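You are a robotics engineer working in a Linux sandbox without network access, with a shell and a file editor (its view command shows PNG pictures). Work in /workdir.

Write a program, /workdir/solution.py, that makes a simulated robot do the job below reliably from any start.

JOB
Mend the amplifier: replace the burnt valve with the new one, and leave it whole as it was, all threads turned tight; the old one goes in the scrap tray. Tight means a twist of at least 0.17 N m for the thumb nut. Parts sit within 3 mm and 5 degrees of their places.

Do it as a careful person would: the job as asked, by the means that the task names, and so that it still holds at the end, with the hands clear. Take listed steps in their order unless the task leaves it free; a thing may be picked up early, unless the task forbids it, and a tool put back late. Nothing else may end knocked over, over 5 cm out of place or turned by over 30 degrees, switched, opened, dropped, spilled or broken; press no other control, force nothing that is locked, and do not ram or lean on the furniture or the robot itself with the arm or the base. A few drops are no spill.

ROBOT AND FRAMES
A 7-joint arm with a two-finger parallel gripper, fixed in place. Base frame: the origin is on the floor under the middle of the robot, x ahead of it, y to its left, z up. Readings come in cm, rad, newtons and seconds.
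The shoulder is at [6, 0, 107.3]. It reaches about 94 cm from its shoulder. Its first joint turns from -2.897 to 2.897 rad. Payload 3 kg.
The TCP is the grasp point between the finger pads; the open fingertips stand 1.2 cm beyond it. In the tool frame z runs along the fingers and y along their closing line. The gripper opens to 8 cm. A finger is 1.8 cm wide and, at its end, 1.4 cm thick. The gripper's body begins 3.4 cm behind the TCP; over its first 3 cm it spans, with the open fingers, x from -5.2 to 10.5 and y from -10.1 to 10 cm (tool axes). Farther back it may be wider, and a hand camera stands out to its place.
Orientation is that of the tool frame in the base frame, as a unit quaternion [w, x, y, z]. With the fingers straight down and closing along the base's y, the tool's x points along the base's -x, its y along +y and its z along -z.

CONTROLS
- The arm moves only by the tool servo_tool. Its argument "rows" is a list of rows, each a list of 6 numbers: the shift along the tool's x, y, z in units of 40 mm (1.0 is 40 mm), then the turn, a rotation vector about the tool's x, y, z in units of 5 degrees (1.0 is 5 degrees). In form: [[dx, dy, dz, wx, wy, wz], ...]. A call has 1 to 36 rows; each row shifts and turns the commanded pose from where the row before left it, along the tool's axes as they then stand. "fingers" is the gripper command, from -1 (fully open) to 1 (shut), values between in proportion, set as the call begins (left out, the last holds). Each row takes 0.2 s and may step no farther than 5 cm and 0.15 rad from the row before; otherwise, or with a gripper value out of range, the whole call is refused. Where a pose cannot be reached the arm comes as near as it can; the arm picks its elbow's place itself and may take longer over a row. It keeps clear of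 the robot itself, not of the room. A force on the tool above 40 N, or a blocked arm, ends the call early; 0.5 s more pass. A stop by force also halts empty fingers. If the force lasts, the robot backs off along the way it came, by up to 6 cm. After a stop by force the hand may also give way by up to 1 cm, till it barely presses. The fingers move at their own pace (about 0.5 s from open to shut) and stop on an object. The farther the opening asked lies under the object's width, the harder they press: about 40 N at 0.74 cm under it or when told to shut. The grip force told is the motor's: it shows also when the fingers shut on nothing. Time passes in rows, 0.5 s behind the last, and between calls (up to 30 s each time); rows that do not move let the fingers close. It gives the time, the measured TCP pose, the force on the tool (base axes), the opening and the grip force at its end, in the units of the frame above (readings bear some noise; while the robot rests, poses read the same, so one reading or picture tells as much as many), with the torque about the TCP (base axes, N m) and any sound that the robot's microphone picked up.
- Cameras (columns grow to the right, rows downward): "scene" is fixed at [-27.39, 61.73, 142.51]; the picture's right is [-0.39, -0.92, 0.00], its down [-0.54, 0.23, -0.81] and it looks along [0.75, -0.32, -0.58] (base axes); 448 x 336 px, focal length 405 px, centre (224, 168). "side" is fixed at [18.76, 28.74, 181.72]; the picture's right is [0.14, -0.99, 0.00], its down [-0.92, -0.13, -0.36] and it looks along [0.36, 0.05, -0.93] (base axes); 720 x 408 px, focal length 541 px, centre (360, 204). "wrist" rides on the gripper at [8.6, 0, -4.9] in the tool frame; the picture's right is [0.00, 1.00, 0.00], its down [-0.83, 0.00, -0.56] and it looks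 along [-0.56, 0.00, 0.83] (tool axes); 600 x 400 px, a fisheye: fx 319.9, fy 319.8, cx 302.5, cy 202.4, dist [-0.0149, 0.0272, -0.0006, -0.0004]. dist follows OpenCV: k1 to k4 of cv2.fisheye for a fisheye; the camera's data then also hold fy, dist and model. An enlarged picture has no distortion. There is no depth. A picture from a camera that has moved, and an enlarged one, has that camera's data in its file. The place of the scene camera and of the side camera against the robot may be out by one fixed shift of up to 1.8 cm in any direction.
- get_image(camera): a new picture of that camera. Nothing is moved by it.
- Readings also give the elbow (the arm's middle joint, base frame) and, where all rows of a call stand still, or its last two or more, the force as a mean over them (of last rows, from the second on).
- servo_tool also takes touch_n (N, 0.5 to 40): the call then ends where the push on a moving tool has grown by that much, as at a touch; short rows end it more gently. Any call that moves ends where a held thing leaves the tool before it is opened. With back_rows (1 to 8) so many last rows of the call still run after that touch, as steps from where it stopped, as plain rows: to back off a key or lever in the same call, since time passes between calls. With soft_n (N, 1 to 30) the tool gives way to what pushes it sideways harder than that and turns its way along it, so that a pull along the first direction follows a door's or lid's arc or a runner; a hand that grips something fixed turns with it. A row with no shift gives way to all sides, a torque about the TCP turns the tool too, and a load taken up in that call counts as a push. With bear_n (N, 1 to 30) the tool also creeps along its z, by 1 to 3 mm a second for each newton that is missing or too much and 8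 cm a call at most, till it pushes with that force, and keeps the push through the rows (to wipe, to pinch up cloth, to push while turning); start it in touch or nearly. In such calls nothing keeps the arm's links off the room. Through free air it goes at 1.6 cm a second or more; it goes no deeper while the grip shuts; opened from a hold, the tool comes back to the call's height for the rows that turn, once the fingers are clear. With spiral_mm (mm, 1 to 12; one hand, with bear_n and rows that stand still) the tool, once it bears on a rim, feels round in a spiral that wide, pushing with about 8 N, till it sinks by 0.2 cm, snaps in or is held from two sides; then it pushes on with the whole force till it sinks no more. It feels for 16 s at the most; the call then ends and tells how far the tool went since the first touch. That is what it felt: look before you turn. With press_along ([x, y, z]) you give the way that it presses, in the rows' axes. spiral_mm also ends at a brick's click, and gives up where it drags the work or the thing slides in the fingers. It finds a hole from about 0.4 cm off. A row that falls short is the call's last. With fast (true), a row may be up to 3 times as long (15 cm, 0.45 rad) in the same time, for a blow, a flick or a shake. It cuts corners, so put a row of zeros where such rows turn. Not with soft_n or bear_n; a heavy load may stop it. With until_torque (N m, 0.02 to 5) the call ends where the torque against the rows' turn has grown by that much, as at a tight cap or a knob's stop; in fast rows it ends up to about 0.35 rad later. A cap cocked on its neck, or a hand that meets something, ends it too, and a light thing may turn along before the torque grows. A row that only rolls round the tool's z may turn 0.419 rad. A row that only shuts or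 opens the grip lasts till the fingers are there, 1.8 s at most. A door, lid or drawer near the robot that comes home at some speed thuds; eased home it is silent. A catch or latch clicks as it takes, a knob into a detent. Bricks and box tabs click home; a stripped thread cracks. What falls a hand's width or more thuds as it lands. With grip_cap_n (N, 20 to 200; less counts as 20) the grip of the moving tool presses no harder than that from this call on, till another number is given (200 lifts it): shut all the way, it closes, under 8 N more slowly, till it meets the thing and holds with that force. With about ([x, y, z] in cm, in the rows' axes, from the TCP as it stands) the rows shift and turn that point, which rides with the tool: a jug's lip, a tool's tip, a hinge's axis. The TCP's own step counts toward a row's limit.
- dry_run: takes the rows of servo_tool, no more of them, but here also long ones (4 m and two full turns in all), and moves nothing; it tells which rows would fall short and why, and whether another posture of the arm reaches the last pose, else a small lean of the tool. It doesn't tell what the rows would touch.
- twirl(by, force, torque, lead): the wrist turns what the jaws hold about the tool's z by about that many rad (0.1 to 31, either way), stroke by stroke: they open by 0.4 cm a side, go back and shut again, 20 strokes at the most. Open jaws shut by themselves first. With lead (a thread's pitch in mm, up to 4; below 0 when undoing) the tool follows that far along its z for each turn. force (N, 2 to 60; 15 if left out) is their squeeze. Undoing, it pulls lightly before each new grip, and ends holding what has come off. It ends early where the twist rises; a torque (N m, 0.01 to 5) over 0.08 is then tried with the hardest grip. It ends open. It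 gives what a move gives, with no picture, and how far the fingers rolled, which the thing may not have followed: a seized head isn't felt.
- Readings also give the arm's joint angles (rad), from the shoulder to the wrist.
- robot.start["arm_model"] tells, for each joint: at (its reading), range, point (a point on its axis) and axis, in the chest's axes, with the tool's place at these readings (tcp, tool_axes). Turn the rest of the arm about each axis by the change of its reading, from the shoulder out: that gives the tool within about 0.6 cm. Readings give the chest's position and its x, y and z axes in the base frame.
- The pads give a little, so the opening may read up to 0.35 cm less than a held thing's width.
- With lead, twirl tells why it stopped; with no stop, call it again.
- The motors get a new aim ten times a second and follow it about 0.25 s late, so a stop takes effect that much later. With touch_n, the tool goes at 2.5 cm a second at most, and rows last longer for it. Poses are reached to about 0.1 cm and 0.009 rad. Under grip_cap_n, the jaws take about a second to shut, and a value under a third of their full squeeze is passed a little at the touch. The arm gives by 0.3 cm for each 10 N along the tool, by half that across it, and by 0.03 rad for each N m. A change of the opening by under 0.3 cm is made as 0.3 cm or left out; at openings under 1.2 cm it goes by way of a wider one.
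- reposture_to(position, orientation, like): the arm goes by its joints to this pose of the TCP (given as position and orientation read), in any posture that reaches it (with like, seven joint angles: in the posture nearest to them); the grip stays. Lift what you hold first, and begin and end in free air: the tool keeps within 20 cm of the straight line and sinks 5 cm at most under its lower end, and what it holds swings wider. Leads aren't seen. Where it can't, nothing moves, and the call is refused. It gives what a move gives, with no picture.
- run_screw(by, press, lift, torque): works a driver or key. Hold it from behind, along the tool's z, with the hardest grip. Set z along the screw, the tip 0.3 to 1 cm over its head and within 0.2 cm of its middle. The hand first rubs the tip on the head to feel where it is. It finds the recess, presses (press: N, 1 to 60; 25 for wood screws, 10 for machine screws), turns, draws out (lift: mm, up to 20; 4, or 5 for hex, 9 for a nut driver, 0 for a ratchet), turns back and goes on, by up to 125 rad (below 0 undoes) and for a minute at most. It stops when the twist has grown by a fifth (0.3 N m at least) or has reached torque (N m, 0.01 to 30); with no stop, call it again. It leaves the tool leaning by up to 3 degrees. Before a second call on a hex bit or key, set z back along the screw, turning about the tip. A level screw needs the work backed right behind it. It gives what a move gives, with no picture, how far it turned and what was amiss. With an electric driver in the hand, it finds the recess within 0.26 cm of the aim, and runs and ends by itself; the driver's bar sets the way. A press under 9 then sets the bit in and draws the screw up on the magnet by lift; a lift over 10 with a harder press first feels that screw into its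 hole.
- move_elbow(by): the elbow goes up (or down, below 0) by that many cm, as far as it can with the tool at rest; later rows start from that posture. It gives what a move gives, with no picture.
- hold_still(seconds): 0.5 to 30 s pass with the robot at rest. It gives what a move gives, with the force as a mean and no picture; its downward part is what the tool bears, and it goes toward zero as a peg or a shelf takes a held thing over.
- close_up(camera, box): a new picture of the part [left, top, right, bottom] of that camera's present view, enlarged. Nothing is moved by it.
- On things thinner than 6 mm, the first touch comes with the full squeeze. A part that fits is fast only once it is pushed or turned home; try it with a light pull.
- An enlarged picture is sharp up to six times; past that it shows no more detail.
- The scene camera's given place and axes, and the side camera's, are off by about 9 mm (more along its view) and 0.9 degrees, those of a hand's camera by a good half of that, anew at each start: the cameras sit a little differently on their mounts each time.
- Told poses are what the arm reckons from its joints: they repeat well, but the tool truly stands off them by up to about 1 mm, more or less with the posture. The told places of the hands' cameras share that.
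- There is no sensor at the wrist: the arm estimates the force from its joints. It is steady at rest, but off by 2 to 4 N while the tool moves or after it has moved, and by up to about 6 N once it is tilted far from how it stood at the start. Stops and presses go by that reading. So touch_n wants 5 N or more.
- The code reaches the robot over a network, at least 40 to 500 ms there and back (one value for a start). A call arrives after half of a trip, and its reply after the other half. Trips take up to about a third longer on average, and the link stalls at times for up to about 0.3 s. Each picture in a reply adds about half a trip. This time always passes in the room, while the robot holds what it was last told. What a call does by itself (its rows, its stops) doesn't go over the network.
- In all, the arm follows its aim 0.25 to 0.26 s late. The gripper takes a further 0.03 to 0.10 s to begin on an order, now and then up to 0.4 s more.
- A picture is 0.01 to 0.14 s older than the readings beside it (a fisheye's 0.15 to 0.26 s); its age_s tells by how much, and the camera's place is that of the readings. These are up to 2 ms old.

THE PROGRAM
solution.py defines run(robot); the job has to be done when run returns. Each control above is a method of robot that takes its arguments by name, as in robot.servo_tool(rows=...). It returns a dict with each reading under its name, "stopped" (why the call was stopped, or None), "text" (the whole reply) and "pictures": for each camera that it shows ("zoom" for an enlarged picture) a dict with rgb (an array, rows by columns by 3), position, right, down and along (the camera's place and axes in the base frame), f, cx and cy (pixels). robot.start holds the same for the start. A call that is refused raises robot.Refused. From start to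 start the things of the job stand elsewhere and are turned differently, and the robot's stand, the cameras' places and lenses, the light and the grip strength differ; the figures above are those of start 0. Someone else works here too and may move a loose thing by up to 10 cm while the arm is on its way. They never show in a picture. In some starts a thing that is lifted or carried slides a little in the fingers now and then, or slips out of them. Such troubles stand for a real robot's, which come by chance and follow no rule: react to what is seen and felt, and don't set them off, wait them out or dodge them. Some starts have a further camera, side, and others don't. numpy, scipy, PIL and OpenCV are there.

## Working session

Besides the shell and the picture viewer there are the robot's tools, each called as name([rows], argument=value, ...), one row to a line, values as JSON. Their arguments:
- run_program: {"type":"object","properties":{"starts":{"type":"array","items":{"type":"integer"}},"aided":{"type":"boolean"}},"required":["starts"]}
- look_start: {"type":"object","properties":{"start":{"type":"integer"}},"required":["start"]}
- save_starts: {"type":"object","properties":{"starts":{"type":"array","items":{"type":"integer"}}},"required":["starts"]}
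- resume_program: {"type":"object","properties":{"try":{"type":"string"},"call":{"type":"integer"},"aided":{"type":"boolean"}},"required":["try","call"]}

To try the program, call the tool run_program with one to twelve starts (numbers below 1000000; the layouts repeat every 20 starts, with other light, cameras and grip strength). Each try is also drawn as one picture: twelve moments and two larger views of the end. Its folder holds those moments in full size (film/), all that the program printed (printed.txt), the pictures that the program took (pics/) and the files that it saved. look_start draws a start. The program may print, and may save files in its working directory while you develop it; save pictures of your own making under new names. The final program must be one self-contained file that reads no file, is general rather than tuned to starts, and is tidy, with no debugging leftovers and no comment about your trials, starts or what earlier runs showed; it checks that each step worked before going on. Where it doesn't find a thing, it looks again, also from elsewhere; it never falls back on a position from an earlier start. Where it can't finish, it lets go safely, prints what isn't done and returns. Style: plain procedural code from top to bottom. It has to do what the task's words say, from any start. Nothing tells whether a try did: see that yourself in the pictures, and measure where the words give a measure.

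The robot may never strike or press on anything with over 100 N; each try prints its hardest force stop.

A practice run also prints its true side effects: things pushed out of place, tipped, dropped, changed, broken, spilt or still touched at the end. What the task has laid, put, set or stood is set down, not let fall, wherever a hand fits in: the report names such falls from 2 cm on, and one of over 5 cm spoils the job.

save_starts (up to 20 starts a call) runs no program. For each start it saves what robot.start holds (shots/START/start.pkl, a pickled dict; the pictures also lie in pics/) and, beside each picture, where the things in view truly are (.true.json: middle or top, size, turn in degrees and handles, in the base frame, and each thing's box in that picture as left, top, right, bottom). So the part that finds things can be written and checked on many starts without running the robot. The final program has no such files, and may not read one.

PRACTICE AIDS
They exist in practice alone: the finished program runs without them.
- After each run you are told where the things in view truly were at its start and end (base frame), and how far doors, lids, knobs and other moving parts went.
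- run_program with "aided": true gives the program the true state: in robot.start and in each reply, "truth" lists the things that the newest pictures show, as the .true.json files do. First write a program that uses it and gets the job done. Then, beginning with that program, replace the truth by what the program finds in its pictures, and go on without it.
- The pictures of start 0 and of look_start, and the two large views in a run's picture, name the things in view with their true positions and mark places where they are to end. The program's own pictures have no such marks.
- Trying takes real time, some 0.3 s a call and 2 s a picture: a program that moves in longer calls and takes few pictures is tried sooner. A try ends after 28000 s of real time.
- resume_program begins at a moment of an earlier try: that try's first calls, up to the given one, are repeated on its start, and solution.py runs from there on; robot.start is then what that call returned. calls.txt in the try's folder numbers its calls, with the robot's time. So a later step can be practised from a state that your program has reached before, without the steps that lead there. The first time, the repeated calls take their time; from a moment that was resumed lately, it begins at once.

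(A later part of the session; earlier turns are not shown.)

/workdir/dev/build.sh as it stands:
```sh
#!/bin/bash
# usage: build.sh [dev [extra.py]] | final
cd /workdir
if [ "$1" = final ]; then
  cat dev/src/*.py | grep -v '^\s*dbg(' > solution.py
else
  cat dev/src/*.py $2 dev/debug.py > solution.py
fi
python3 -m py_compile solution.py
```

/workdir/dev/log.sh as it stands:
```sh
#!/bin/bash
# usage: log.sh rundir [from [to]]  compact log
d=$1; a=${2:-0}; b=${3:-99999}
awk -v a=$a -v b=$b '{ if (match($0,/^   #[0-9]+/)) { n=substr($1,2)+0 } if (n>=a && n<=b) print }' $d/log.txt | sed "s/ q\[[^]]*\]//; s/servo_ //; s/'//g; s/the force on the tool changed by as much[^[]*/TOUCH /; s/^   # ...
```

```bash
cd /workdir; d=$(ls -d runs/*start0* | tail -1); echo $d; W=150 dev/log.sh $d 158 400 | grep -v 'hold_s\|get_image\|move_e\|\[travel\|STATE'
```

```text
runs/027_start0
#161 670s {rows: 25,touch_n: 6} -> [26.01,2.0,4.73] F[0.2,-1.3,2.7] Mz0.10 w2.73 g41 stopped in row 25: TOUCH [feel<set_down<scrap_old_valve]
#162 672s {rows: 3,touch_n: 6} -> [26.01,2.04,4.53] F[0.7,0.2,6.8] Mz0.11 w2.70 g40 [feel<set_down<scrap_old_valve]
#163 674s {rows: 1,fingers: -0.05} -> [25.98,1.97,4.57] F[0.2,-0.4,2.0] Mz0.15 w4.21 g0 [fingers<release<set_down]
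#164 676s {rows: 3} -> [26.05,2.09,8.32] F[0.4,-1.2,-0.2] Mz-0.03 w4.21 g0 [rise<set_down<scrap_old_valve]
=== step stand_new_valve ()
locate holder [-25.01 -3.98 1.1 ] 89.5 0.85
locate new valve [-35.18 -3.79 1.55] 48.7 0.86
#173 694s {rows: 1,fingers: -0.38} -> [-38.25,1.71,9.57] F[0.7,-0.9,1.2] Mz-0.03 w5.51 g0 [fingers<reach_for<stand_new_valve]
still there new valve 0.81
#178 707s {rows: 16,touch_n: 6} -> [-36.5,-5.24,1.79] F[1.3,0.1,2.4] Mz0.06 w5.51 g0 [feel<reach_for<stand_new_valve]
#179 709s {rows: 1,fingers: 1.0} -> [-36.51,-5.24,1.79] F[1.3,0.1,2.4] Mz0.06 w2.78 g40 [fingers<grip<stand_new_valve]
#182 713s {rows: 3} -> [-36.5,-5.28,5.71] F[1.6,0.2,-0.1] Mz-0.08 w2.78 g40 [rise<stand_new_valve]
still there holder 0.53
#187 723s {rows: 3} -> [-24.7,-4.13,9.3] F[1.8,1.0,-0.2] Mz0.29 w2.78 g40 [stand_new_valve]
#188 728s {rows: 18,touch_n: 6} -> [-24.75,-4.12,7.31] F[1.6,-0.8,-0.1] Mz0.26 w2.78 g40 stopped in row 17: TOUCH [feel<stand_new_valve]
#189 729s {rows: 1,fingers: -0.25} -> [-24.75,-4.12,7.31] F[1.6,-0.6,-0.5] Mz0.25 w4.96 g0 [fingers<release<stand_new_valve]
#190 731s {rows: 4} -> [-24.75,-4.16,12.3] F[1.9,0.1,0.6] Mz0.35 w4.96 g0 [rise<stand_new_valve]
=== step plug_new_valve ()
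#191 732s {rows: 1,fingers: -0.38} -> [-24.74,-4.15,12.31] F[1.7,-0.2,0.3] Mz0.33 w5.48 g0 [fingers<reach_for<plug_new_valve]
still there new valve 0.23
#197 745s {rows: 15,touch_n: 6} -> [-25.05,-4.0,7.91] F[0.4,-0.3,0.8] Mz0.15 w5.48 g0 [feel<reach_for<plug_new_valve]
#198 747s {rows: 1,fingers: 1.0} -> [-25.03,-3.99,7.92] F[0.4,-0.3,0.7] Mz0.16 w2.78 g40 [fingers<grip<grip_centred]
#199 748s {rows: 1,fingers: -0.02} -> [-25.03,-3.99,7.92] F[0.4,-0.4,0.8] Mz0.16 w4.09 g0 [fingers<release<grip_centred]
#200 752s {rows: 12} -> [-25.05,-3.94,7.96] F[0.6,-0.2,0.5] Mz0.09 w4.09 g0 [grip_centred<plug_new_valve]
#201 753s {rows: 1,fingers: 1.0} -> [-25.04,-3.94,7.95] F[0.3,-0.2,0.5] Mz0.09 w2.78 g40 [fingers<grip<grip_centred]
#204 757s {rows: 2} -> [-25.0,-4.01,10.93] F[0.7,-0.6,-2.0] Mz0.11 w2.78 g40 [rise<plug_new_valve]
#210 773s {rows: 22,touch_n: 6} -> [3.57,-0.01,12.82] F[0.3,-0.4,2.3] Mz0.06 w2.78 g40 stopped in row 16: TOUCH [feel<plug_new_valve]
#211 776s {rows: 12,bear_n: 5,until_torque: 0.15} -> [3.59,0.04,12.86] F[-0.4,-1.2,5.9] Mz0.00 w2.78 g41 [plug_new_valve]
#212 780s {rows: 12,bear_n: 5,until_torque: 0.15} -> [3.59,0.03,12.86] F[-0.5,-0.4,4.0] Mz0.01 w2.78 g40 [plug_new_valve]
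#213 784s {rows: 12,bear_n: 5,until_torque: 0.15} -> [3.58,-0.01,12.84] F[0.4,-0.8,4.2] Mz0.07 w2.78 g39 [plug_new_valve]
#214 788s {rows: 12,bear_n: 5,until_torque: 0.15} -> [3.58,-0.03,12.49] F[0.7,-0.7,0.8] Mz0.10 w2.78 g40 [plug_new_valve]
#215 790s {rows: 12,bear_n: 5,until_torque: 0.15} -> [3.61,-0.01,12.34] F[0.1,-0.3,1.1] Mz0.03 w2.78 g40 stopped in row 4: the torque grew by the amou
#216 793s {rows: 10,bear_n: 28} -> [3.55,-0.0,11.77] F[-6.8,-5.3,26.6] Mz-0.03 w2.78 g40 snap [plug_new_valve]
#218 796s {rows: 1} -> [3.56,-0.01,11.77] F[-0.9,-0.8,4.4] Mz-0.02 w2.78 g40 [ease<plug_new_valve]
#220 798s {rows: 1} -> [3.56,-0.01,11.77] F[0.2,-0.3,1.4] Mz-0.03 w2.78 g40 [ease<plug_new_valve]
#222 801s {rows: 1,fingers: -0.15} -> [3.56,-0.01,11.77] F[0.3,-0.5,0.4] Mz-0.02 w4.58 g0 [fingers<release<plug_new_valve]
#223 803s {rows: 4} -> [3.6,0.03,16.75] F[0.2,1.1,-1.5] Mz-0.01 w4.58 g0 [rise<plug_new_valve]
=== step put_bar_on ()
locate bar [ 36.14 -15.94 0.5 ] 179.7 0.84
#228 811s {rows: 1,fingers: -0.12} -> [29.74,-15.87,20.55] F[0.4,0.4,-0.3] Mz-0.09 w4.58 g0 [fingers<reach_for<put_bar_on]
still there bar 0.8
#233 822s {rows: 15,touch_n: 6} -> [37.65,-15.96,1.46] F[0.2,0.6,0.8] Mz-0.02 w4.58 g0 [feel<reach_for<put_bar_on]
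#234 824s {rows: 1,fingers: 1.0} -> [37.63,-15.96,1.45] F[0.2,0.5,0.6] Mz-0.03 w2.32 g40 [fingers<grip<put_bar_on]
#237 828s {rows: 2} -> [37.68,-16.04,4.42] F[1.2,-0.6,-1.1] Mz0.00 w2.32 g40 [rise<put_bar_on]
#242 843s {rows: 29,touch_n: 6} -> [1.54,-0.01,15.31] F[0.9,0.6,1.1] Mz0.10 w2.32 g40 stopped in row 29: TOUCH [feel<put_bar_on]
#243 845s {rows: 1,fingers: -0.12} -> [1.54,-0.01,15.31] F[0.8,0.7,0.9] Mz0.10 w4.52 g0 [fingers<release<put_bar_on]
#244 846s {rows: 3} -> [1.53,-0.03,19.33] F[-0.2,-0.9,0.6] Mz0.05 w4.52 g0 [rise<put_bar_on]
=== step put_nut_on (-1,)
locate left nut [ -8.01 -14.95 0.65] 46.1 0.89
#249 855s {rows: 1,fingers: -0.12} -> [-14.49,-14.94,9.52] F[0.0,-0.9,0.6] Mz0.12 w4.52 g0 [fingers<reach_for<put_nut_on]
still there left nut 0.77
#254 866s {rows: 15,touch_n: 6} -> [-8.0,-14.91,1.4] F[1.2,-0.7,1.9] Mz0.07 w4.52 g0 [feel<reach_for<put_nut_on]
#255 867s {rows: 1,fingers: 1.0} -> [-7.99,-14.92,1.4] F[1.1,-0.6,1.8] Mz0.07 w2.35 g41 [fingers<grip<grip_centred]
#256 869s {rows: 1,fingers: 0.07} -> [-7.98,-14.91,1.4] F[1.1,-0.6,1.8] Mz0.07 w3.74 g0 [fingers<release<grip_centred]
#257 872s {rows: 12} -> [-8.0,-14.94,1.44] F[-0.3,-0.3,0.8] Mz0.08 w3.74 g0 [grip_centred<put_nut_on]
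#258 874s {rows: 1,fingers: 1.0} -> [-8.0,-14.93,1.43] F[-0.2,0.0,0.6] Mz0.08 w2.35 g40 [fingers<grip<grip_centred]
#261 877s {rows: 2} -> [-8.0,-14.94,4.37] F[0.8,0.3,-1.0] Mz-0.04 w2.35 g40 [rise<put_nut_on]
#267 891s {rows: 19,touch_n: 6} -> [-9.21,0.01,16.91] F[0.7,-0.2,0.9] Mz0.17 w2.35 g40 stopped in row 19: TOUCH [feel<put_nut_on]
#268 892s {rows: 1,fingers: 0.15} -> [-9.22,-0.0,16.9] F[0.2,-0.2,1.0] Mz0.17 w3.36 g0 [fingers<release<put_nut_on]
#269 956s twirl {by: 25,force: 40,lead: 1.0,torque: 0.25} -> [-9.25,0.01,16.63] F[0.3,-0.2,1.6] Mz0.13 w3.74 g0 [twirl<put_nut_on]
#270 1015s twirl {by: 25,force: 40,lead: 1.0,torque: 0.25} -> [-9.23,-0.04,16.41] F[0.5,-0.3,0.6] Mz0.13 w3.74 g0 [twirl<put_nut_on]
#271 1048s twirl {by: 25,force: 40,lead: 1.0,torque: 0.25} -> [-9.2,-0.07,16.32] F[1.1,-0.2,0.9] Mz0.11 w3.74 g0 the twist at the wrist rose to the to
#272 1050s {rows: 1,fingers: 0.0} -> [-9.2,-0.07,16.32] F[1.0,-0.2,1.0] Mz0.11 w4.06 g0 [fingers<put_nut_on]
#273 1051s {rows: 2} -> [-9.23,-0.11,19.39] F[0.3,-0.4,-0.3] Mz0.02 w4.06 g0 [rise<put_nut_on]
=== step put_nut_on (1,)
locate right nut [ 8.12 -14.03 0.65] 47.3 0.89
#278 1060s {rows: 1,fingers: -0.12} -> [1.64,-14.02,9.58] F[0.6,-0.4,1.0] Mz0.02 w4.44 g0 [fingers<reach_for<put_nut_on]
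still there right nut 0.81
#283 1072s {rows: 16,touch_n: 6} -> [8.13,-14.06,1.52] F[1.1,-0.1,-0.2] Mz0.14 w4.44 g0 [feel<reach_for<put_nut_on]
#284 1074s {rows: 1,fingers: 1.0} -> [8.13,-14.04,1.52] F[1.1,0.1,-0.2] Mz0.14 w2.41 g40 [fingers<grip<grip_centred]
#287 1078s {rows: 2} -> [8.18,-14.07,4.57] F[1.0,-1.4,-2.7] Mz0.06 w2.41 g40 [rise<put_nut_on]
#292 1089s {rows: 19,touch_n: 6} -> [9.16,0.01,17.71] F[0.2,-0.7,1.7] Mz0.07 w2.41 g40 stopped in row 15: TOUCH [feel<put_nut_on]
#293 1091s {rows: 7,touch_n: 6} -> [9.17,-0.01,17.68] F[-0.2,-0.9,2.0] Mz0.06 w2.41 g40 stopped in row 4: TOUCH [feel<put_nut_on]
#294 1096s {rows: 4,bear_n: 10,spiral_mm: 4} -> [9.21,-0.06,16.98] F[0.8,-0.3,2.0] Mz0.11 w2.41 g41 stopped in row 4: it sank and bears again,or is he
#296 1099s {rows: 1,fingers: 0.15} -> [9.2,-0.06,16.97] F[0.5,-0.3,1.5] Mz0.10 w3.42 g0 [fingers<release<put_nut_on]
#297 1163s twirl {by: 25,force: 40,lead: 1.0,torque: 0.25} -> [9.19,-0.01,16.6] F[0.4,0.4,0.3] Mz0.11 w3.80 g0 [twirl<put_nut_on]
#298 1224s twirl {by: 25,force: 40,lead: 1.0,torque: 0.25} -> [9.19,-0.07,16.34] F[-0.3,0.4,0.1] Mz0.05 w3.80 g0 [twirl<put_nut_on]
#299 1258s twirl {by: 25,force: 40,lead: 1.0,torque: 0.25} -> [9.09,0.03,16.24] F[1.2,-1.7,-0.4] Mz0.08 w3.74 g0 the twist at the wrist rose to the to
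#300 1259s {rows: 1,fingers: 0.0} -> [9.09,0.03,16.24] F[1.2,-1.7,-0.3] Mz0.08 w4.06 g0 [fingers<put_nut_on]
#301 1261s {rows: 2} -> [9.09,-0.02,19.24] F[0.5,0.2,-1.2] Mz0.08 w4.06 g0 [rise<put_nut_on]
=== step tighten (-1,)
#302 1262s {rows: 1,fingers: 0.0} -> [9.09,-0.01,19.24] F[0.5,0.1,-0.9] Mz0.08 w4.06 g0 [fingers<reach_for<tighten]
#305 1270s {rows: 16,touch_n: 6} -> [-9.21,-0.02,16.37] F[1.3,0.3,0.7] Mz0.19 w4.06 g0 [feel<reach_for<tighten]
#306 1272s {rows: 1} -> [-9.21,-0.02,16.39] F[1.3,0.3,0.7] Mz0.19 w4.06 g0 [tighten]
#307 1273s {rows: 2} -> [-9.17,0.01,16.33] F[1.6,0.5,-0.5] Mz0.17 w4.06 g0 [tighten]
#309 1276s {rows: 1,fingers: 1.0} -> [-9.17,-0.02,16.35] F[1.9,2.2,-0.3] Mz0.22 w2.35 g40 [fingers<grip<tighten]
#310 1277s {rows: 1} -> [-9.18,-0.03,16.35] F[1.8,-1.2,1.1] Mz0.47 w2.35 g40 [tighten]
twist -1 1 0.31 0.16
#311 1279s {rows: 1,fingers: 0.0} -> [-9.19,-0.03,16.35] F[1.9,0.6,-0.1] Mz0.11 w3.97 g0 [fingers<release<tighten]
#312 1280s {rows: 2} -> [-9.23,-0.12,19.38] F[1.7,0.1,-0.9] Mz-0.03 w3.97 g0 [rise<tighten]
=== step tighten (1,)
#313 1281s {rows: 1,fingers: 0.0} -> [-9.22,-0.1,19.36] F[1.5,0.2,-0.9] Mz-0.04 w3.97 g0 [fingers<reach_for<tighten]
#317 1291s {rows: 16,touch_n: 6} -> [9.17,0.06,16.35] F[0.1,-0.6,2.5] Mz0.16 w3.97 g0 [feel<reach_for<tighten]
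#318 1292s {rows: 1} -> [9.17,0.05,16.34] F[0.0,-0.9,1.8] Mz0.15 w3.97 g0 [tighten]
#319 1294s {rows: 2} -> [9.21,-0.01,16.38] F[1.0,0.1,-0.1] Mz0.13 w3.97 g0 [tighten]
#321 1296s {rows: 1,fingers: 1.0} -> [9.21,-0.05,16.36] F[-1.2,-1.5,0.9] Mz0.13 w2.41 g40 [fingers<grip<tighten]
#322 1298s {rows: 1} -> [9.28,-0.04,16.35] F[0.0,-2.7,1.0] Mz0.24 w2.38 g40 [tighten]
#323 1299s {rows: 1} -> [9.23,-0.04,16.35] F[-1.0,-3.4,0.0] Mz0.15 w2.35 g40 [tighten]
#324 1300s {rows: 1} -> [9.16,-0.05,16.32] F[-1.0,-1.7,-0.8] Mz0.36 w2.35 g40 [tighten]
#325 1301s {rows: 1} -> [9.18,-0.06,16.31] F[0.5,-1.4,0.8] Mz0.54 w2.35 g40 [tighten]
twist 1 4 0.42 0.12
#326 1303s {rows: 1,fingers: 0.0} -> [9.18,-0.06,16.31] F[1.9,0.1,-0.3] Mz0.14 w3.97 g0 [fingers<release<tighten]
#327 1304s {rows: 2} -> [9.2,-0.04,19.28] F[0.3,0.2,-0.2] Mz0.03 w3.97 g0 [rise<tighten]
#328 1307s {rows: 7} -> [9.23,-0.04,29.38] F[0.6,-0.4,-1.5] Mz0.04 w3.97 g0 [rise]
```

```bash
cd /workdir; dev/build.sh dev
```

```text
(no output)
```

run_program(starts=[1,2,3,4,5,6,7,9,10,11,12,14], aided=true)

```text
start 1: the program ran to its end; ended at 653 s after 171 calls; force stops 0; side effects: none; picture: runs/028_start1/film.png
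truly, at the start (base frame, cm): retainer bar middle [32.7, -46.2, 88.4], turned -135.0 degrees; valve middle [35.3, -43.6, 83.2], turned -135.0 degrees; valve middle [36.6, -25.4, 75.5], turned -147.0 degrees; thumb nut middle [39.2, -39.7, 89.5], turned -135.0 degrees; thumb nut middle [26.2, -52.7, 89.5], turned -135.0 degrees; burnt valve middle [30.2, -48.7, 83.2], turned -135.0 degrees; scrap tray top [13.6, -63.9, 74.4], turned -135.0 degrees; valve amplifier middle [35.1, -48.5, 82.1], turned -135.0 degrees
truly, at the end (base frame, cm): retainer bar middle [-4.1, -60.2, 74.5], turned -135.0 degrees; valve middle [35.3, -43.6, 83.2], turned -135.0 degrees; valve middle [36.6, -25.4, 75.5], turned -147.0 degrees; thumb nut middle [64.6, -21.4, 74.6], turned 0.0 degrees; thumb nut middle [14.3, -44.7, 74.6], turned -15.0 degrees; burnt valve middle [14.2, -64.1, 75.9], turned 55.0 degrees; scrap tray top [13.6, -63.9, 74.4], turned -135.0 degrees; valve holder middle [47.6, -25.7, 75.1], turned -135.0 degrees; valve amplifier middle [35.1, -48.5, 82.1], turned -135.0 degrees; knurled bushing middle [58.5, 0.6, 74.4], turned -135.0 degrees; knurled bushing middle [62.2, -3.1, 74.4], turned -135.0 degrees; scrap tray middle [13.6, -63.9, 75.5], turned -135.0 degrees; amplifier leaflet middle [59.6, -59.1, 87.3], turned -135.0 degrees
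not done: stand_new_valve restaging is needed

start 2: the program ran to its end; ended at 639 s after 170 calls; force stops 0; side effects: none; picture: runs/028_start2/film.png
truly, at the start (base frame, cm): retainer bar middle [63.9, 22.1, 88.4], turned -45.0 degrees; valve middle [61.3, 24.7, 83.2], turned -45.0 degrees; valve middle [53.3, 15.8, 75.5], turned -43.0 degrees; thumb nut middle [57.3, 28.6, 89.5], turned -45.0 degrees; thumb nut middle [70.4, 15.6, 89.5], turned -45.0 degrees; burnt valve middle [66.4, 19.6, 83.2], turned -45.0 degrees; scrap tray top [81.5, 3.0, 74.4], turned -45.0 degrees
truly, at the end (base frame, cm): retainer bar middle [78.0, -14.6, 74.5], turned -45.0 degrees; valve middle [61.3, 24.7, 83.2], turned -45.0 degrees; valve middle [53.3, 15.8, 75.5], turned -43.0 degrees; thumb nut middle [48.9, 39.2, 74.6], turned -12.0 degrees; thumb nut middle [63.3, 1.7, 74.6], turned 75.0 degrees; burnt valve middle [82.1, 3.1, 75.9], turned 151.0 degrees; scrap tray top [81.5, 3.0, 74.4], turned -45.0 degrees; valve amplifier middle [66.2, 24.5, 82.1], turned -45.0 degrees; scrap tray middle [81.5, 3.0, 75.5], turned -45.0 degrees; valve holder middle [43.3, 37.0, 75.1], turned -45.0 degrees
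the left nut slipped out of the fingers; trying again
not done: stand_new_valve restaging is needed

start 3: the program ran to its end; ended at 664 s after 180 calls; force stops 0; side effects: none; picture: runs/028_start3/film.png
truly, at the start (base frame, cm): retainer bar middle [56.8, 29.2, 88.4], turned -45.0 degrees; valve middle [54.2, 31.7, 83.2], turned -45.0 degrees; valve middle [38.5, 52.5, 75.5], turned -93.0 degrees; thumb nut middle [50.3, 35.7, 89.5], turned -45.0 degrees; thumb nut middle [63.3, 22.7, 89.5], turned -45.0 degrees; burnt valve middle [59.3, 26.7, 83.2], turned -45.0 degrees; scrap tray top [74.5, 10.1, 74.4], turned -45.0 degrees; valve holder middle [36.3, 44.1, 75.1], turned -45.0 degrees
truly, at the end (base frame, cm): retainer bar middle [70.9, -7.5, 74.5], turned -45.0 degrees; valve middle [54.2, 31.7, 83.2], turned -45.0 degrees; valve middle [38.5, 52.5, 75.5], turned -93.0 degrees; thumb nut middle [19.2, 48.2, 74.6], turned -45.0 degrees; thumb nut middle [54.1, 12.3, 74.6], turned 75.0 degrees; burnt valve middle [74.8, 10.7, 75.9], turned 147.0 degrees; scrap tray top [74.5, 10.1, 74.4], turned -45.0 degrees; valve holder middle [36.3, 44.1, 75.1], turned -45.0 degrees; valve amplifier middle [59.1, 31.5, 82.1], turned -45.0 degrees; knurled bushing middle [13.7, 58.7, 74.4], turned -45.0 degrees; knurled bushing middle [10.0, 55.0, 74.4], turned -45.0 degrees; knurled bushing middle [10.0, 62.4, 74.4], turned -45.0 degrees; knurled bushing middle [6.4, 58.7, 74.4], turned -45.0 degrees; amplifier leaflet middle [83.8, 41.2, 87.3], turned -52.0 degrees
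not done: stand_new_valve restaging is needed

start 4: the program ran to its end; ended at 718 s after 182 calls; force stops 0; side effects: none; picture: runs/028_start4/film.png
truly, at the start (base frame, cm): retainer bar middle [49.7, 29.2, 88.4], turned -45.0 degrees; valve middle [47.2, 31.7, 83.2], turned -45.0 degrees; valve middle [33.6, 47.6, 75.5], turned 55.0 degrees; thumb nut middle [43.2, 35.7, 89.5], turned -45.0 degrees; thumb nut middle [56.2, 22.7, 89.5], turned -45.0 degrees; burnt valve middle [52.3, 26.7, 83.2], turned -45.0 degrees; scrap tray top [67.4, 10.1, 74.4], turned -45.0 degrees; valve amplifier middle [52.0, 31.5, 82.1], turned -45.0 degrees; scrap tray middle [67.4, 10.1, 75.5], turned -45.0 degrees
truly, at the end (base frame, cm): retainer bar middle [63.9, -7.7, 74.5], turned -45.0 degrees; valve middle [47.1, 31.7, 83.2], turned -45.0 degrees; valve middle [33.6, 47.6, 75.5], turned 55.0 degrees; thumb nut middle [12.4, 48.3, 74.6], turned 135.0 degrees; thumb nut middle [48.2, 10.8, 74.6], turned 74.0 degrees; burnt valve middle [67.5, 10.5, 75.9], turned 146.0 degrees; scrap tray top [67.4, 10.1, 74.4], turned -45.0 degrees; valve holder middle [29.2, 44.1, 75.1], turned -45.0 degrees; valve amplifier middle [52.0, 31.5, 82.1], turned -45.0 degrees; knurled bushing middle [6.6, 58.7, 74.4], turned -45.0 degrees; knurled bushing middle [3.0, 55.0, 74.4], turned -45.0 degrees; amplifier leaflet middle [72.7, 43.4, 87.3], turned -52.0 degrees; knurled bushing middle [3.0, 62.4, 74.4], turned -45.0 degrees; knurled bushing middle [-0.7, 58.7, 74.4], turned -45.0 degrees
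not done: stand_new_valve restaging is needed

start 5: the program ran to its end; ended at 633 s after 172 calls; force stops 0; side effects: none; picture: runs/028_start5/film.png
truly, at the start (base frame, cm): retainer bar middle [36.3, -49.7, 88.4], turned -135.0 degrees; valve middle [38.8, -47.2, 83.2], turned -135.0 degrees; valve middle [58.4, -35.4, 75.5], turned -165.0 degrees; thumb nut middle [42.8, -43.2, 89.5], turned -135.0 degrees; thumb nut middle [29.8, -56.2, 89.5], turned -135.0 degrees; burnt valve middle [33.7, -52.3, 83.2], turned -135.0 degrees; scrap tray top [17.2, -67.4, 74.4], turned -135.0 degrees
truly, at the end (base frame, cm): retainer bar middle [-0.4, -63.9, 74.5], turned -135.0 degrees; valve middle [38.8, -47.2, 83.2], turned -135.0 degrees; valve middle [58.4, -35.4, 75.5], turned -165.0 degrees; thumb nut middle [55.3, -12.2, 74.6], turned 45.0 degrees; thumb nut middle [17.8, -48.4, 74.6], turned 165.0 degrees; burnt valve middle [17.1, -67.3, 75.9], turned 58.0 degrees; scrap tray top [17.2, -67.4, 74.4], turned -135.0 degrees; valve holder middle [51.1, -29.2, 75.1], turned -135.0 degrees; valve amplifier middle [38.6, -52.0, 82.1], turned -135.0 degrees; amplifier leaflet middle [48.3, -74.6, 87.3], turned -134.0 degrees; knurled bushing middle [65.8, -6.6, 74.4], turned -135.0 degrees; knurled bushing middle [62.1, -3.0, 74.4], turned -135.0 degrees; knurled bushing middle [65.8, 0.7, 74.4], turned -135.0 degrees
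not done: stand_new_valve restaging is needed

start 6: the program ran to its end; ended at 617 s after 177 calls; force stops 0; side effects: none; picture: runs/028_start6/film.png
truly, at the start (base frame, cm): retainer bar middle [49.7, 29.2, 88.4], turned -45.0 degrees; valve middle [47.2, 31.7, 83.2], turned -45.0 degrees; valve middle [27.2, 32.0, 75.5], turned -171.0 degrees; thumb nut middle [43.2, 35.7, 89.5], turned -45.0 degrees; thumb nut middle [56.2, 22.7, 89.5], turned -45.0 degrees; burnt valve middle [52.3, 26.7, 83.2], turned -45.0 degrees; scrap tray top [67.4, 10.1, 74.4], turned -45.0 degrees; valve amplifier middle [52.0, 31.5, 82.1], turned -45.0 degrees; valve holder middle [29.2, 44.1, 75.1], turned -45.0 degrees; amplifier leaflet middle [75.9, 44.4, 87.3], turned -52.0 degrees
truly, at the end (base frame, cm): retainer bar middle [58.2, -1.9, 74.5], turned -45.0 degrees; valve middle [47.1, 31.7, 83.2], turned -45.0 degrees; valve middle [27.2, 32.0, 75.5], turned -171.0 degrees; thumb nut middle [25.1, 61.1, 74.6], turned 135.0 degrees; thumb nut middle [46.8, 12.3, 74.6], turned 119.0 degrees; burnt valve middle [67.3, 10.2, 75.9], turned 147.0 degrees; scrap tray top [67.4, 10.1, 74.4], turned -45.0 degrees; valve holder middle [29.2, 44.1, 75.1], turned -45.0 degrees; valve amplifier middle [52.0, 31.5, 82.1], turned -45.0 degrees; scrap tray middle [67.4, 10.1, 75.5], turned -45.0 degrees; knurled bushing middle [3.0, 55.0, 74.4], turned -45.0 degrees; knurled bushing middle [6.6, 58.7, 74.4], turned -45.0 degrees
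not done: stand_new_valve restaging is needed

start 7: the program ran to its end; ended at 657 s after 172 calls; force stops 0; side effects: none; picture: runs/028_start7/film.png
truly, at the start (base frame, cm): retainer bar middle [39.8, -60.3, 88.4], turned -135.0 degrees; valve middle [42.4, -57.8, 83.2], turned -135.0 degrees; valve middle [53.4, -39.2, 75.5], turned 72.0 degrees; thumb nut middle [46.3, -53.8, 89.5], turned -135.0 degrees; thumb nut middle [33.3, -66.8, 89.5], turned -135.0 degrees; burnt valve middle [37.3, -62.9, 83.2], turned -135.0 degrees; scrap tray top [20.7, -78.0, 74.4], turned -135.0 degrees; valve amplifier middle [42.1, -62.6, 82.1], turned -135.0 degrees; valve holder middle [55.4, -34.0, 75.1], turned -150.0 degrees
truly, at the end (base frame, cm): retainer bar middle [3.1, -74.6, 74.5], turned -135.0 degrees; valve middle [42.4, -57.8, 83.2], turned -135.0 degrees; valve middle [53.4, -39.2, 75.5], turned 72.0 degrees; thumb nut middle [73.0, -37.0, 74.6], turned 0.0 degrees; thumb nut middle [20.7, -58.3, 74.6], turned -16.0 degrees; burnt valve middle [21.0, -77.4, 75.9], turned 58.0 degrees; scrap tray top [20.7, -78.0, 74.4], turned -135.0 degrees; valve holder middle [55.4, -34.0, 75.1], turned -150.0 degrees; valve amplifier middle [42.1, -62.6, 82.1], turned -135.0 degrees; knurled bushing middle [69.3, -17.3, 74.4], turned -135.0 degrees; knurled bushing middle [65.6, -13.6, 74.4], turned -135.0 degrees; knurled bushing middle [73.0, -13.6, 74.4], turned -135.0 degrees; knurled bushing middle [69.3, -9.9, 74.4], turned -135.0 degrees; amplifier leaflet middle [54.8, -85.9, 87.3], turned -148.0 degrees
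not done: stand_new_valve restaging is needed

start 9: the program ran to its end; ended at 628 s after 168 calls; force stops 0; side effects: none; picture: runs/028_start9/film.png
truly, at the start (base frame, cm): retainer bar middle [63.9, 43.3, 88.4], turned -45.0 degrees; valve middle [61.3, 45.9, 83.2], turned -45.0 degrees; valve middle [43.5, 46.1, 75.5], turned -20.0 degrees; thumb nut middle [57.4, 49.8, 89.5], turned -45.0 degrees; thumb nut middle [70.4, 36.8, 89.5], turned -45.0 degrees; burnt valve middle [66.4, 40.8, 83.2], turned -45.0 degrees; scrap tray top [81.5, 24.2, 74.4], turned -45.0 degrees
truly, at the end (base frame, cm): retainer bar middle [30.7, 66.7, 74.5], turned -90.0 degrees; valve middle [61.3, 45.9, 83.2], turned -45.0 degrees; valve middle [43.5, 46.1, 75.5], turned -20.0 degrees; thumb nut middle [42.7, 64.5, 74.6], turned 90.0 degrees; thumb nut middle [62.4, 24.9, 74.6], turned 46.0 degrees; burnt valve middle [80.9, 24.4, 75.9], turned 119.0 degrees; scrap tray top [81.5, 24.2, 74.4], turned -45.0 degrees; valve holder middle [47.7, 42.8, 75.1], turned -6.0 degrees; valve amplifier middle [66.2, 45.7, 82.1], turned -45.0 degrees; knurled bushing middle [17.1, 69.2, 74.4], turned -45.0 degrees; knurled bushing middle [20.8, 72.8, 74.4], turned -45.0 degrees; knurled bushing middle [13.5, 72.8, 74.4], turned -45.0 degrees; knurled bushing middle [17.1, 76.5, 74.4], turned -45.0 degrees
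not done: stand_new_valve restaging is needed

start 10: the program ran to its end; ended at 355 s after 128 calls; force stops 0; side effects: retainer nut is still touched; picture: runs/028_start10/film.png
truly, at the start (base frame, cm): retainer bar middle [56.8, 29.2, 88.4], turned -45.0 degrees; valve middle [54.2, 31.7, 83.2], turned -45.0 degrees; valve middle [36.2, 29.5, 75.5], turned -60.0 degrees; thumb nut middle [50.3, 35.7, 89.5], turned -45.0 degrees; thumb nut middle [63.3, 22.7, 89.5], turned -45.0 degrees; burnt valve middle [59.3, 26.7, 83.2], turned -45.0 degrees; scrap tray top [74.5, 10.1, 74.4], turned -45.0 degrees
truly, at the end (base frame, cm): retainer bar middle [56.7, 29.2, 88.4], turned -45.0 degrees; valve middle [54.2, 31.7, 83.2], turned -45.0 degrees; valve middle [36.2, 29.5, 75.5], turned -60.0 degrees; thumb nut middle [34.2, 51.7, 77.6], turned 90.0 degrees; thumb nut middle [63.2, 22.7, 89.5], turned -45.0 degrees; burnt valve middle [59.3, 26.6, 83.2], turned -45.0 degrees; scrap tray top [74.5, 10.1, 74.4], turned -45.0 degrees; valve holder middle [32.2, 34.2, 75.1], turned -49.0 degrees; knurled bushing middle [13.7, 58.7, 74.4], turned -45.0 degrees; knurled bushing middle [10.0, 55.0, 74.4], turned -45.0 degrees; knurled bushing middle [10.0, 62.4, 74.4], turned -45.0 degrees; knurled bushing middle [6.4, 58.7, 74.4], turned -45.0 degrees; valve amplifier middle [59.1, 31.5, 82.1], turned -45.0 degrees; bone nut middle [3.0, 65.3, 75.1], turned 45.0 degrees; amplifier leaflet middle [78.1, 53.8, 87.3], turned -42.0 degrees; washer rest middle [-4.0, 72.3, 74.7], turned -45.0 degrees
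the left nut did not come to rest where it should; trying again
the left nut did not come to rest where it should; trying again
the left nut did not come to rest where it should; trying again
the left nut did not come to rest where it should; trying again
not done: take_nut_off the left nut did not come to rest where it should

start 11: the program ran to its end; ended at 651 s after 180 calls; force stops 0; side effects: none; picture: runs/028_start11/film.png
truly, at the start (base frame, cm): retainer bar middle [56.8, 22.1, 88.4], turned -45.0 degrees; valve middle [54.2, 24.7, 83.2], turned -45.0 degrees; valve middle [38.0, 48.0, 75.5], turned -58.0 degrees; thumb nut middle [50.3, 28.6, 89.5], turned -45.0 degrees; thumb nut middle [63.3, 15.6, 89.5], turned -45.0 degrees; burnt valve middle [59.3, 19.6, 83.2], turned -45.0 degrees; scrap tray top [74.5, 3.0, 74.4], turned -45.0 degrees
truly, at the end (base frame, cm): retainer bar middle [71.0, -14.6, 74.5], turned -45.0 degrees; valve middle [54.2, 24.7, 83.2], turned -45.0 degrees; valve middle [38.0, 48.0, 75.5], turned -58.0 degrees; thumb nut middle [32.8, 29.1, 74.6], turned -90.0 degrees; thumb nut middle [54.1, 5.2, 74.6], turned 75.0 degrees; burnt valve middle [74.0, 3.6, 75.9], turned -45.0 degrees; scrap tray top [74.5, 3.0, 74.4], turned -45.0 degrees; valve holder middle [42.6, 45.0, 75.1], turned -71.0 degrees; knurled bushing middle [13.7, 51.6, 74.4], turned -45.0 degrees; knurled bushing middle [10.1, 55.3, 74.4], turned -45.0 degrees; knurled bushing middle [10.1, 47.9, 74.4], turned -45.0 degrees; knurled bushing middle [6.4, 51.6, 74.4], turned -45.0 degrees; bone nut middle [3.1, 58.2, 75.1], turned 45.0 degrees; valve amplifier middle [59.1, 24.4, 82.1], turned -45.0 degrees; washer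 rest middle [-4.0, 65.3, 74.7], turned -45.0 degrees; short bass neck middle [-4.5, 80.6, 75.5], turned -45.0 degrees
not done: stand_new_valve restaging is needed

start 12: the program ran to its end; ended at 624 s after 172 calls; force stops 0; side effects: none; picture: runs/028_start12/film.png
truly, at the start (base frame, cm): retainer bar middle [63.9, 43.3, 88.4], turned -45.0 degrees; valve middle [61.3, 45.9, 83.2], turned -45.0 degrees; valve middle [40.8, 62.2, 75.5], turned 21.0 degrees; thumb nut middle [57.3, 49.9, 89.5], turned -45.0 degrees; thumb nut middle [70.4, 36.8, 89.5], turned -45.0 degrees; burnt valve middle [66.4, 40.8, 83.2], turned -45.0 degrees; scrap tray top [81.5, 24.3, 74.4], turned -45.0 degrees
truly, at the end (base frame, cm): retainer bar middle [78.0, 6.6, 74.5], turned -45.0 degrees; valve middle [61.3, 45.9, 83.2], turned -45.0 degrees; valve middle [40.8, 62.2, 75.5], turned 21.0 degrees; thumb nut middle [47.5, 38.3, 74.6], turned 45.0 degrees; thumb nut middle [62.5, 24.9, 74.6], turned 57.0 degrees; burnt valve middle [80.8, 24.2, 75.9], turned 165.0 degrees; scrap tray top [81.5, 24.3, 74.4], turned -45.0 degrees; valve holder middle [46.5, 56.7, 75.1], turned -60.0 degrees; valve amplifier middle [66.2, 45.7, 82.1], turned -45.0 degrees; knurled bushing middle [20.8, 72.8, 74.4], turned -45.0 degrees; knurled bushing middle [17.1, 69.2, 74.4], turned -45.0 degrees; knurled bushing middle [17.1, 76.5, 74.4], turned -45.0 degrees; knurled bushing middle [13.4, 72.8, 74.4], turned -45.0 degrees
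not done: stand_new_valve restaging is needed

start 14: the program ran to its end; ended at 616 s after 174 calls; force stops 0; side effects: none; picture: runs/028_start14/film.png
truly, at the start (base frame, cm): retainer bar middle [67.4, 25.7, 88.4], turned -45.0 degrees; valve middle [64.8, 28.2, 83.2], turned -45.0 degrees; valve middle [44.8, 34.1, 75.5], turned 118.0 degrees; thumb nut middle [60.9, 32.2, 89.5], turned -45.0 degrees; thumb nut middle [73.9, 19.1, 89.5], turned -45.0 degrees; burnt valve middle [69.9, 23.1, 83.2], turned -45.0 degrees; scrap tray top [85.1, 6.6, 74.4], turned -45.0 degrees
truly, at the end (base frame, cm): retainer bar middle [81.6, -11.1, 74.5], turned -45.0 degrees; valve middle [64.8, 28.2, 83.2], turned -45.0 degrees; valve middle [44.8, 34.1, 75.5], turned 118.0 degrees; thumb nut middle [42.6, 51.7, 74.6], turned 100.0 degrees; thumb nut middle [66.0, 7.3, 74.6], turned 75.0 degrees; burnt valve middle [84.6, 6.7, 75.9], turned 148.0 degrees; scrap tray top [85.1, 6.6, 74.4], turned -45.0 degrees; valve holder middle [48.6, 27.2, 75.1], turned -41.0 degrees; valve amplifier middle [69.7, 28.0, 82.1], turned -45.0 degrees; knurled bushing middle [20.7, 51.5, 74.4], turned -45.0 degrees; knurled bushing middle [24.3, 55.1, 74.4], turned -45.0 degrees; amplifier leaflet middle [82.5, 48.9, 87.3], turned -44.0 degrees; knurled bushing middle [17.0, 55.2, 74.4], turned -45.0 degrees; knurled bushing middle [20.7, 58.8, 74.4], turned -45.0 degrees; scrap tray middle [85.1, 6.6, 75.5], turned -45.0 degrees
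not done: stand_new_valve restaging is needed
```

```bash
cd /workdir; W=170 dev/log.sh runs/028_start2 88 103 | grep -v 'hold_s\|move_e'; echo; W=170 dev/log.sh runs/028_start10 88 112 | grep -v 'hold_s\|move_e'; for s in 1 2 3 4 5 6 7 9 10 11 12 14; do echo $s $(grep -h '^survey\|^clutter\|^locate [hn]' runs/028_start$s/log.txt | sed 's/survey //; s/locate/L/; s/  */ /g;s/999999[0-9]*//;s/000000[0-9]*//'); done
```

```text
#88 134s {rows: 1} -> [9.23,-0.12,20.9] F[1.6,2.4,0.1] Mz-0.14 w4.00 g0 [travel<reach_for<take_nut_off]
#89 136s {rows: 8} -> [-9.11,-0.04,20.9] F[0.5,-0.5,2.1] Mz-0.15 w4.00 g0 [travel<reach_for<take_nut_off]
#90 140s {rows: 16,touch_n: 6} -> [-9.23,-0.02,16.37] F[1.0,0.5,0.1] Mz0.17 w4.00 g0 [feel<reach_for<take_nut_off]
#91 204s twirl {by: -31,force: 20,lead: -1.0} -> [-9.19,-0.03,16.73] F[0.4,0.7,-0.3] Mz-0.06 w3.84 g0 [twirl<take_nut_off]
#92 275s twirl {by: -31,force: 20,lead: -1.0} -> [-9.21,-0.01,16.96] F[2.3,3.6,0.1] Mz-0.10 w3.84 g0 [twirl<take_nut_off]
#93 319s twirl {by: -31,force: 20,lead: -1.0} -> [-9.23,-0.05,17.59] F[1.8,1.8,0.0] Mz-0.22 w2.44 g18 it has come off its thread and is still held [twirl<take_nut_off]
#94 320s {rows: 1,fingers: 1.0} -> [-9.23,-0.05,17.58] F[1.9,1.8,0.1] Mz-0.22 w2.40 g36 [fingers<grip<take_nut_off]
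#95 321s {rows: 2} -> [-9.26,-0.02,20.1] F[-0.5,2.1,1.5] Mz-0.06 w2.40 g36 [rise<take_nut_off]
park left nut [-40. 6. 1.4]
#97 324s {rows: 11} -> [-20.81,2.15,20.06] F[0.6,2.1,0.0] Mz-0.01 w0.00 g29 stopped in row 5: the held thing left the tool; the commanded pose is now the measured one thu
!!! mishap the left nut slipped out of the fingers
#98 325s {rows: 1,fingers: -0.12} -> [-20.84,2.15,20.06] F[1.0,1.5,1.3] Mz0.01 w4.48 g0 [fingers]
#99 326s {rows: 3} -> [-20.81,2.16,23.08] F[-0.4,1.2,1.9] Mz-0.28 w4.48 g0 []
=== step take_nut_off (-1,)
=== STATE 6 call 99
=== step take_nut_off (1,)
#100 328s {rows: 1,fingers: 0.0} -> [-20.83,2.17,23.07] F[-0.4,1.4,2.0] Mz-0.28 w3.98 g0 [fingers<reach_for<take_nut_off]
#102 334s {rows: 24} -> [9.12,-0.05,23.05] F[0.8,2.3,0.4] Mz0.04 w3.98 g0 [travel<reach_for<take_nut_off]
#103 336s {rows: 2} -> [9.14,-0.0,20.84] F[1.8,-0.3,0.5] Mz-0.06 w3.98 g0 [travel<reach_for<take_nut_off]

#88 118s {rows: 2} -> [9.23,-0.04,19.28] F[0.0,0.3,-0.8] Mz-0.03 w4.47 g0 [rise<feel_studs]
studs apart 18.39552805998147 [56.68888444 29.30915847 74.02213767] 45.096774036836024
=== STATE 5 call 88
=== step take_nut_off (-1,)
#89 119s {rows: 1,fingers: 0.0} -> [9.21,-0.01,19.28] F[0.0,0.3,-0.9] Mz-0.03 w3.99 g0 [fingers<reach_for<take_nut_off]
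#90 120s {rows: 1} -> [9.18,-0.01,20.82] F[0.8,1.1,-0.8] Mz0.09 w3.99 g0 [travel<reach_for<take_nut_off]
#92 122s {rows: 8} -> [-9.15,0.06,20.82] F[1.0,0.2,0.9] Mz-0.12 w3.99 g0 [travel<reach_for<take_nut_off]
#93 126s {rows: 15,touch_n: 6} -> [-9.26,0.08,16.39] F[1.2,1.2,1.5] Mz-0.07 w3.99 g0 [feel<reach_for<take_nut_off]
#94 191s twirl {by: -31,force: 20,lead: -1.0} -> [-9.26,0.04,16.94] F[0.8,1.7,-1.2] Mz-0.15 w3.78 g0 [twirl<take_nut_off]
#95 265s twirl {by: -31,force: 20,lead: -1.0} -> [-9.23,-0.01,17.6] F[-0.1,0.9,1.2] Mz0.09 w3.75 g0 [twirl<take_nut_off]
#96 310s twirl {by: -31,force: 20,lead: -1.0} -> [-9.28,-0.06,18.35] F[0.4,0.7,-0.8] Mz-0.06 w2.34 g20 it has come off its thread and is still held [twirl<take_nut_off]
#97 311s {rows: 1,fingers: 1.0} -> [-9.26,-0.07,18.44] F[0.8,0.3,-0.2] Mz-0.02 w2.31 g41 [fingers<grip<take_nut_off]
#98 312s {rows: 2} -> [-9.2,-0.05,20.84] F[0.4,0.5,-0.5] Mz0.02 w2.31 g41 [rise<take_nut_off]
park left nut [-32. -0. 1.4]
#100 316s {rows: 8} -> [-31.94,-0.02,20.98] F[0.7,0.5,-0.8] Mz0.08 w2.31 g40 [travel<set_down<park]
#101 318s {rows: 9} -> [-31.97,-0.06,4.48] F[0.6,0.8,0.9] Mz-0.01 w2.31 g41 [travel<set_down<park]
#103 get_image {camera: wrist} [look<set_down<park]
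#104 323s {rows: 25,touch_n: 6} -> [-31.88,-0.04,2.41] F[-0.2,1.0,1.8] Mz0.04 w2.31 g41 stopped in row 16: TOUCH [feel<set_down<park]
#105 324s {rows: 12,touch_n: 6} -> [-31.92,-0.06,2.41] F[0.0,1.2,2.0] Mz0.03 w2.31 g41 stopped in row 3: TOUCH [feel<set_down<park]
!!! mishap the left nut did not come to rest where it should
#106 325s {rows: 3} -> [-31.92,-0.1,5.36] F[-0.3,1.4,-1.4] Mz-0.13 w2.31 g40 []
=== step take_nut_off (-1,)
park left nut [-32. -0. 1.4]
#108 328s {rows: 1} -> [-32.04,-0.01,5.36] F[-0.4,0.2,-0.1] Mz-0.06 w2.31 g41 [travel<set_down<park]
#109 329s {rows: 1} -> [-32.02,-0.02,4.48] F[-0.4,1.1,0.2] Mz-0.06 w2.31 g41 [travel<set_down<park]
#111 get_image {camera: wrist} [look<set_down<park]
#112 334s {rows: 25,touch_n: 6} -> [-31.99,-0.03,2.33] F[0.3,0.5,1.7] Mz-0.22 w2.31 g40 stopped in row 16: TOUCH [feel<set_down<park]
1 tray [26. -0.6 1.5] 0.72 holder [-25. -4. 1.1] 0.73 new valve [-17.4 -12. 1.5] 0.85 clutter 94 -51.0 front -20. L holder [-24.89 -4.05 1.1 ] 179.8 0.77 L new valve [-17.37 -11.99 1.55] -111.3 0.76
2 tray [26. -0.6 1.5] 0.71 holder [-24.9 -4. 1.1] 0.81 new valve [ -3. -12. 1.5] 0.84 clutter 85 -51.0 front -21.0 L holder [-24.86 -4. 1.1 ] 90.3 0.74 L new valve [ -2.93 -11.95 1.55] -97.5 0.75
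3 tray [26.2 -1. 1.5] 0.73 holder [-24.8 -4.3 1.1] 0.68 new valve [-29.2 3.2 1.5] 0.72 clutter 106 -51.0 front -21.0 L holder [-24.92 -3.97 1.1 ] 89.7 0.77 L new valve [-29.36 3.58 1.55] -148.4 0.79
4 tray [26.1 -0.5 1.5] 0.72 holder [-24.9 -3.9 1.1] 0.81 new valve [-24.3 1.3 1.5] 0.75 clutter 98 -51.0 front -21. L holder [-24.95 -3.97 1.1 ] 90.0 0.79 L new valve [-24.38 1.68 1.55] 0.3 0.76
5 tray [26.1 -0.4 1.5] 0.72 holder [-24.8 -4.1 1.1] 0.74 new valve [-25.6 5.1 1.5] 0.72 clutter 87 -51.0 front -21.0 L holder [-24.96 -3.97 1.1 ] 179.5 0.75 L new valve [-25.75 5.51 1.55] -129.7 0.78
6 tray [26.1 -0.5 1.5] 0.72 holder [-24.9 -4.3 1.1] 0.76 new valve [-17.8 -14.1 1.5] 0.86 clutter 86 -51.0 front -21. L holder [-24.9 -4. 1.1] 89.5 0.73 L new valve [-17.78 -13.94 1.55] 134.6 0.85
7 tray [26.1 -0.6 1.5] 0.72 holder [-29.5 -7.5 1.1] 0.77 new valve [-24.4 -5.4 1.5] 0.86 clutter 92 -51.0 front -21.0 L holder [-29.67 -7.6 1.1 ] 165.8 0.73 L new valve [-24.47 -5.47 1.55] 108.7 0.87
9 tray [26. -0.5 1.5] 0.71 holder [-11. -11.7 1.1] 0.85 new valve [-16.4 -12.4 1.5] 0.81 clutter 85 -51.0 front -20. L holder [-11.04 -11.88 1.1 ] 130.0 0.77 L new valve [-16.41 -12.51 1.55] -75.8 0.79
10 tray [26.2 -1.2 1.5] 0.75 holder [-20.7 -13.7 1.1] 0.86 new valve [-14.7 -14.3 1.5] 0.86 clutter 106 -51.0 front -20.
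11 tray [26.2 -0.5 1.5] 0.72 holder [-26.1 5.8 1.1] 0.64 new valve [-31.7 4.7 1.5] 0.69 clutter 107 -51.0 front -20. L holder [-26.18 6.06 1.1 ] 64.1 0.74 L new valve [-31.69 4.87 1.55] -112.2 0.79
12 tray [26. -0.6 1.5] 0.72 holder [-21.7 -2.8 1.1] 0.72 new valve [-29.7 -2.9 1.5] 0.79 clutter 91 -15.0 front -20. L holder [-21.69 -2.81 1.1 ] 73.7 0.63 L new valve [-29.6 -2.87 1.55] 165.3 0.8
14 tray [26. -0.5 1.5] 0.7 holder [-14.4 -12.2 1.1] 0.87 new valve [-21.9 -10. 1.5] 0.85 clutter 91 -50.0 front -21.0 L holder [-14.45 -12.14 1.1 ] 94.3 0.76 L new valve [-22.08 -9.97 1.55] 65.7 0.81
```

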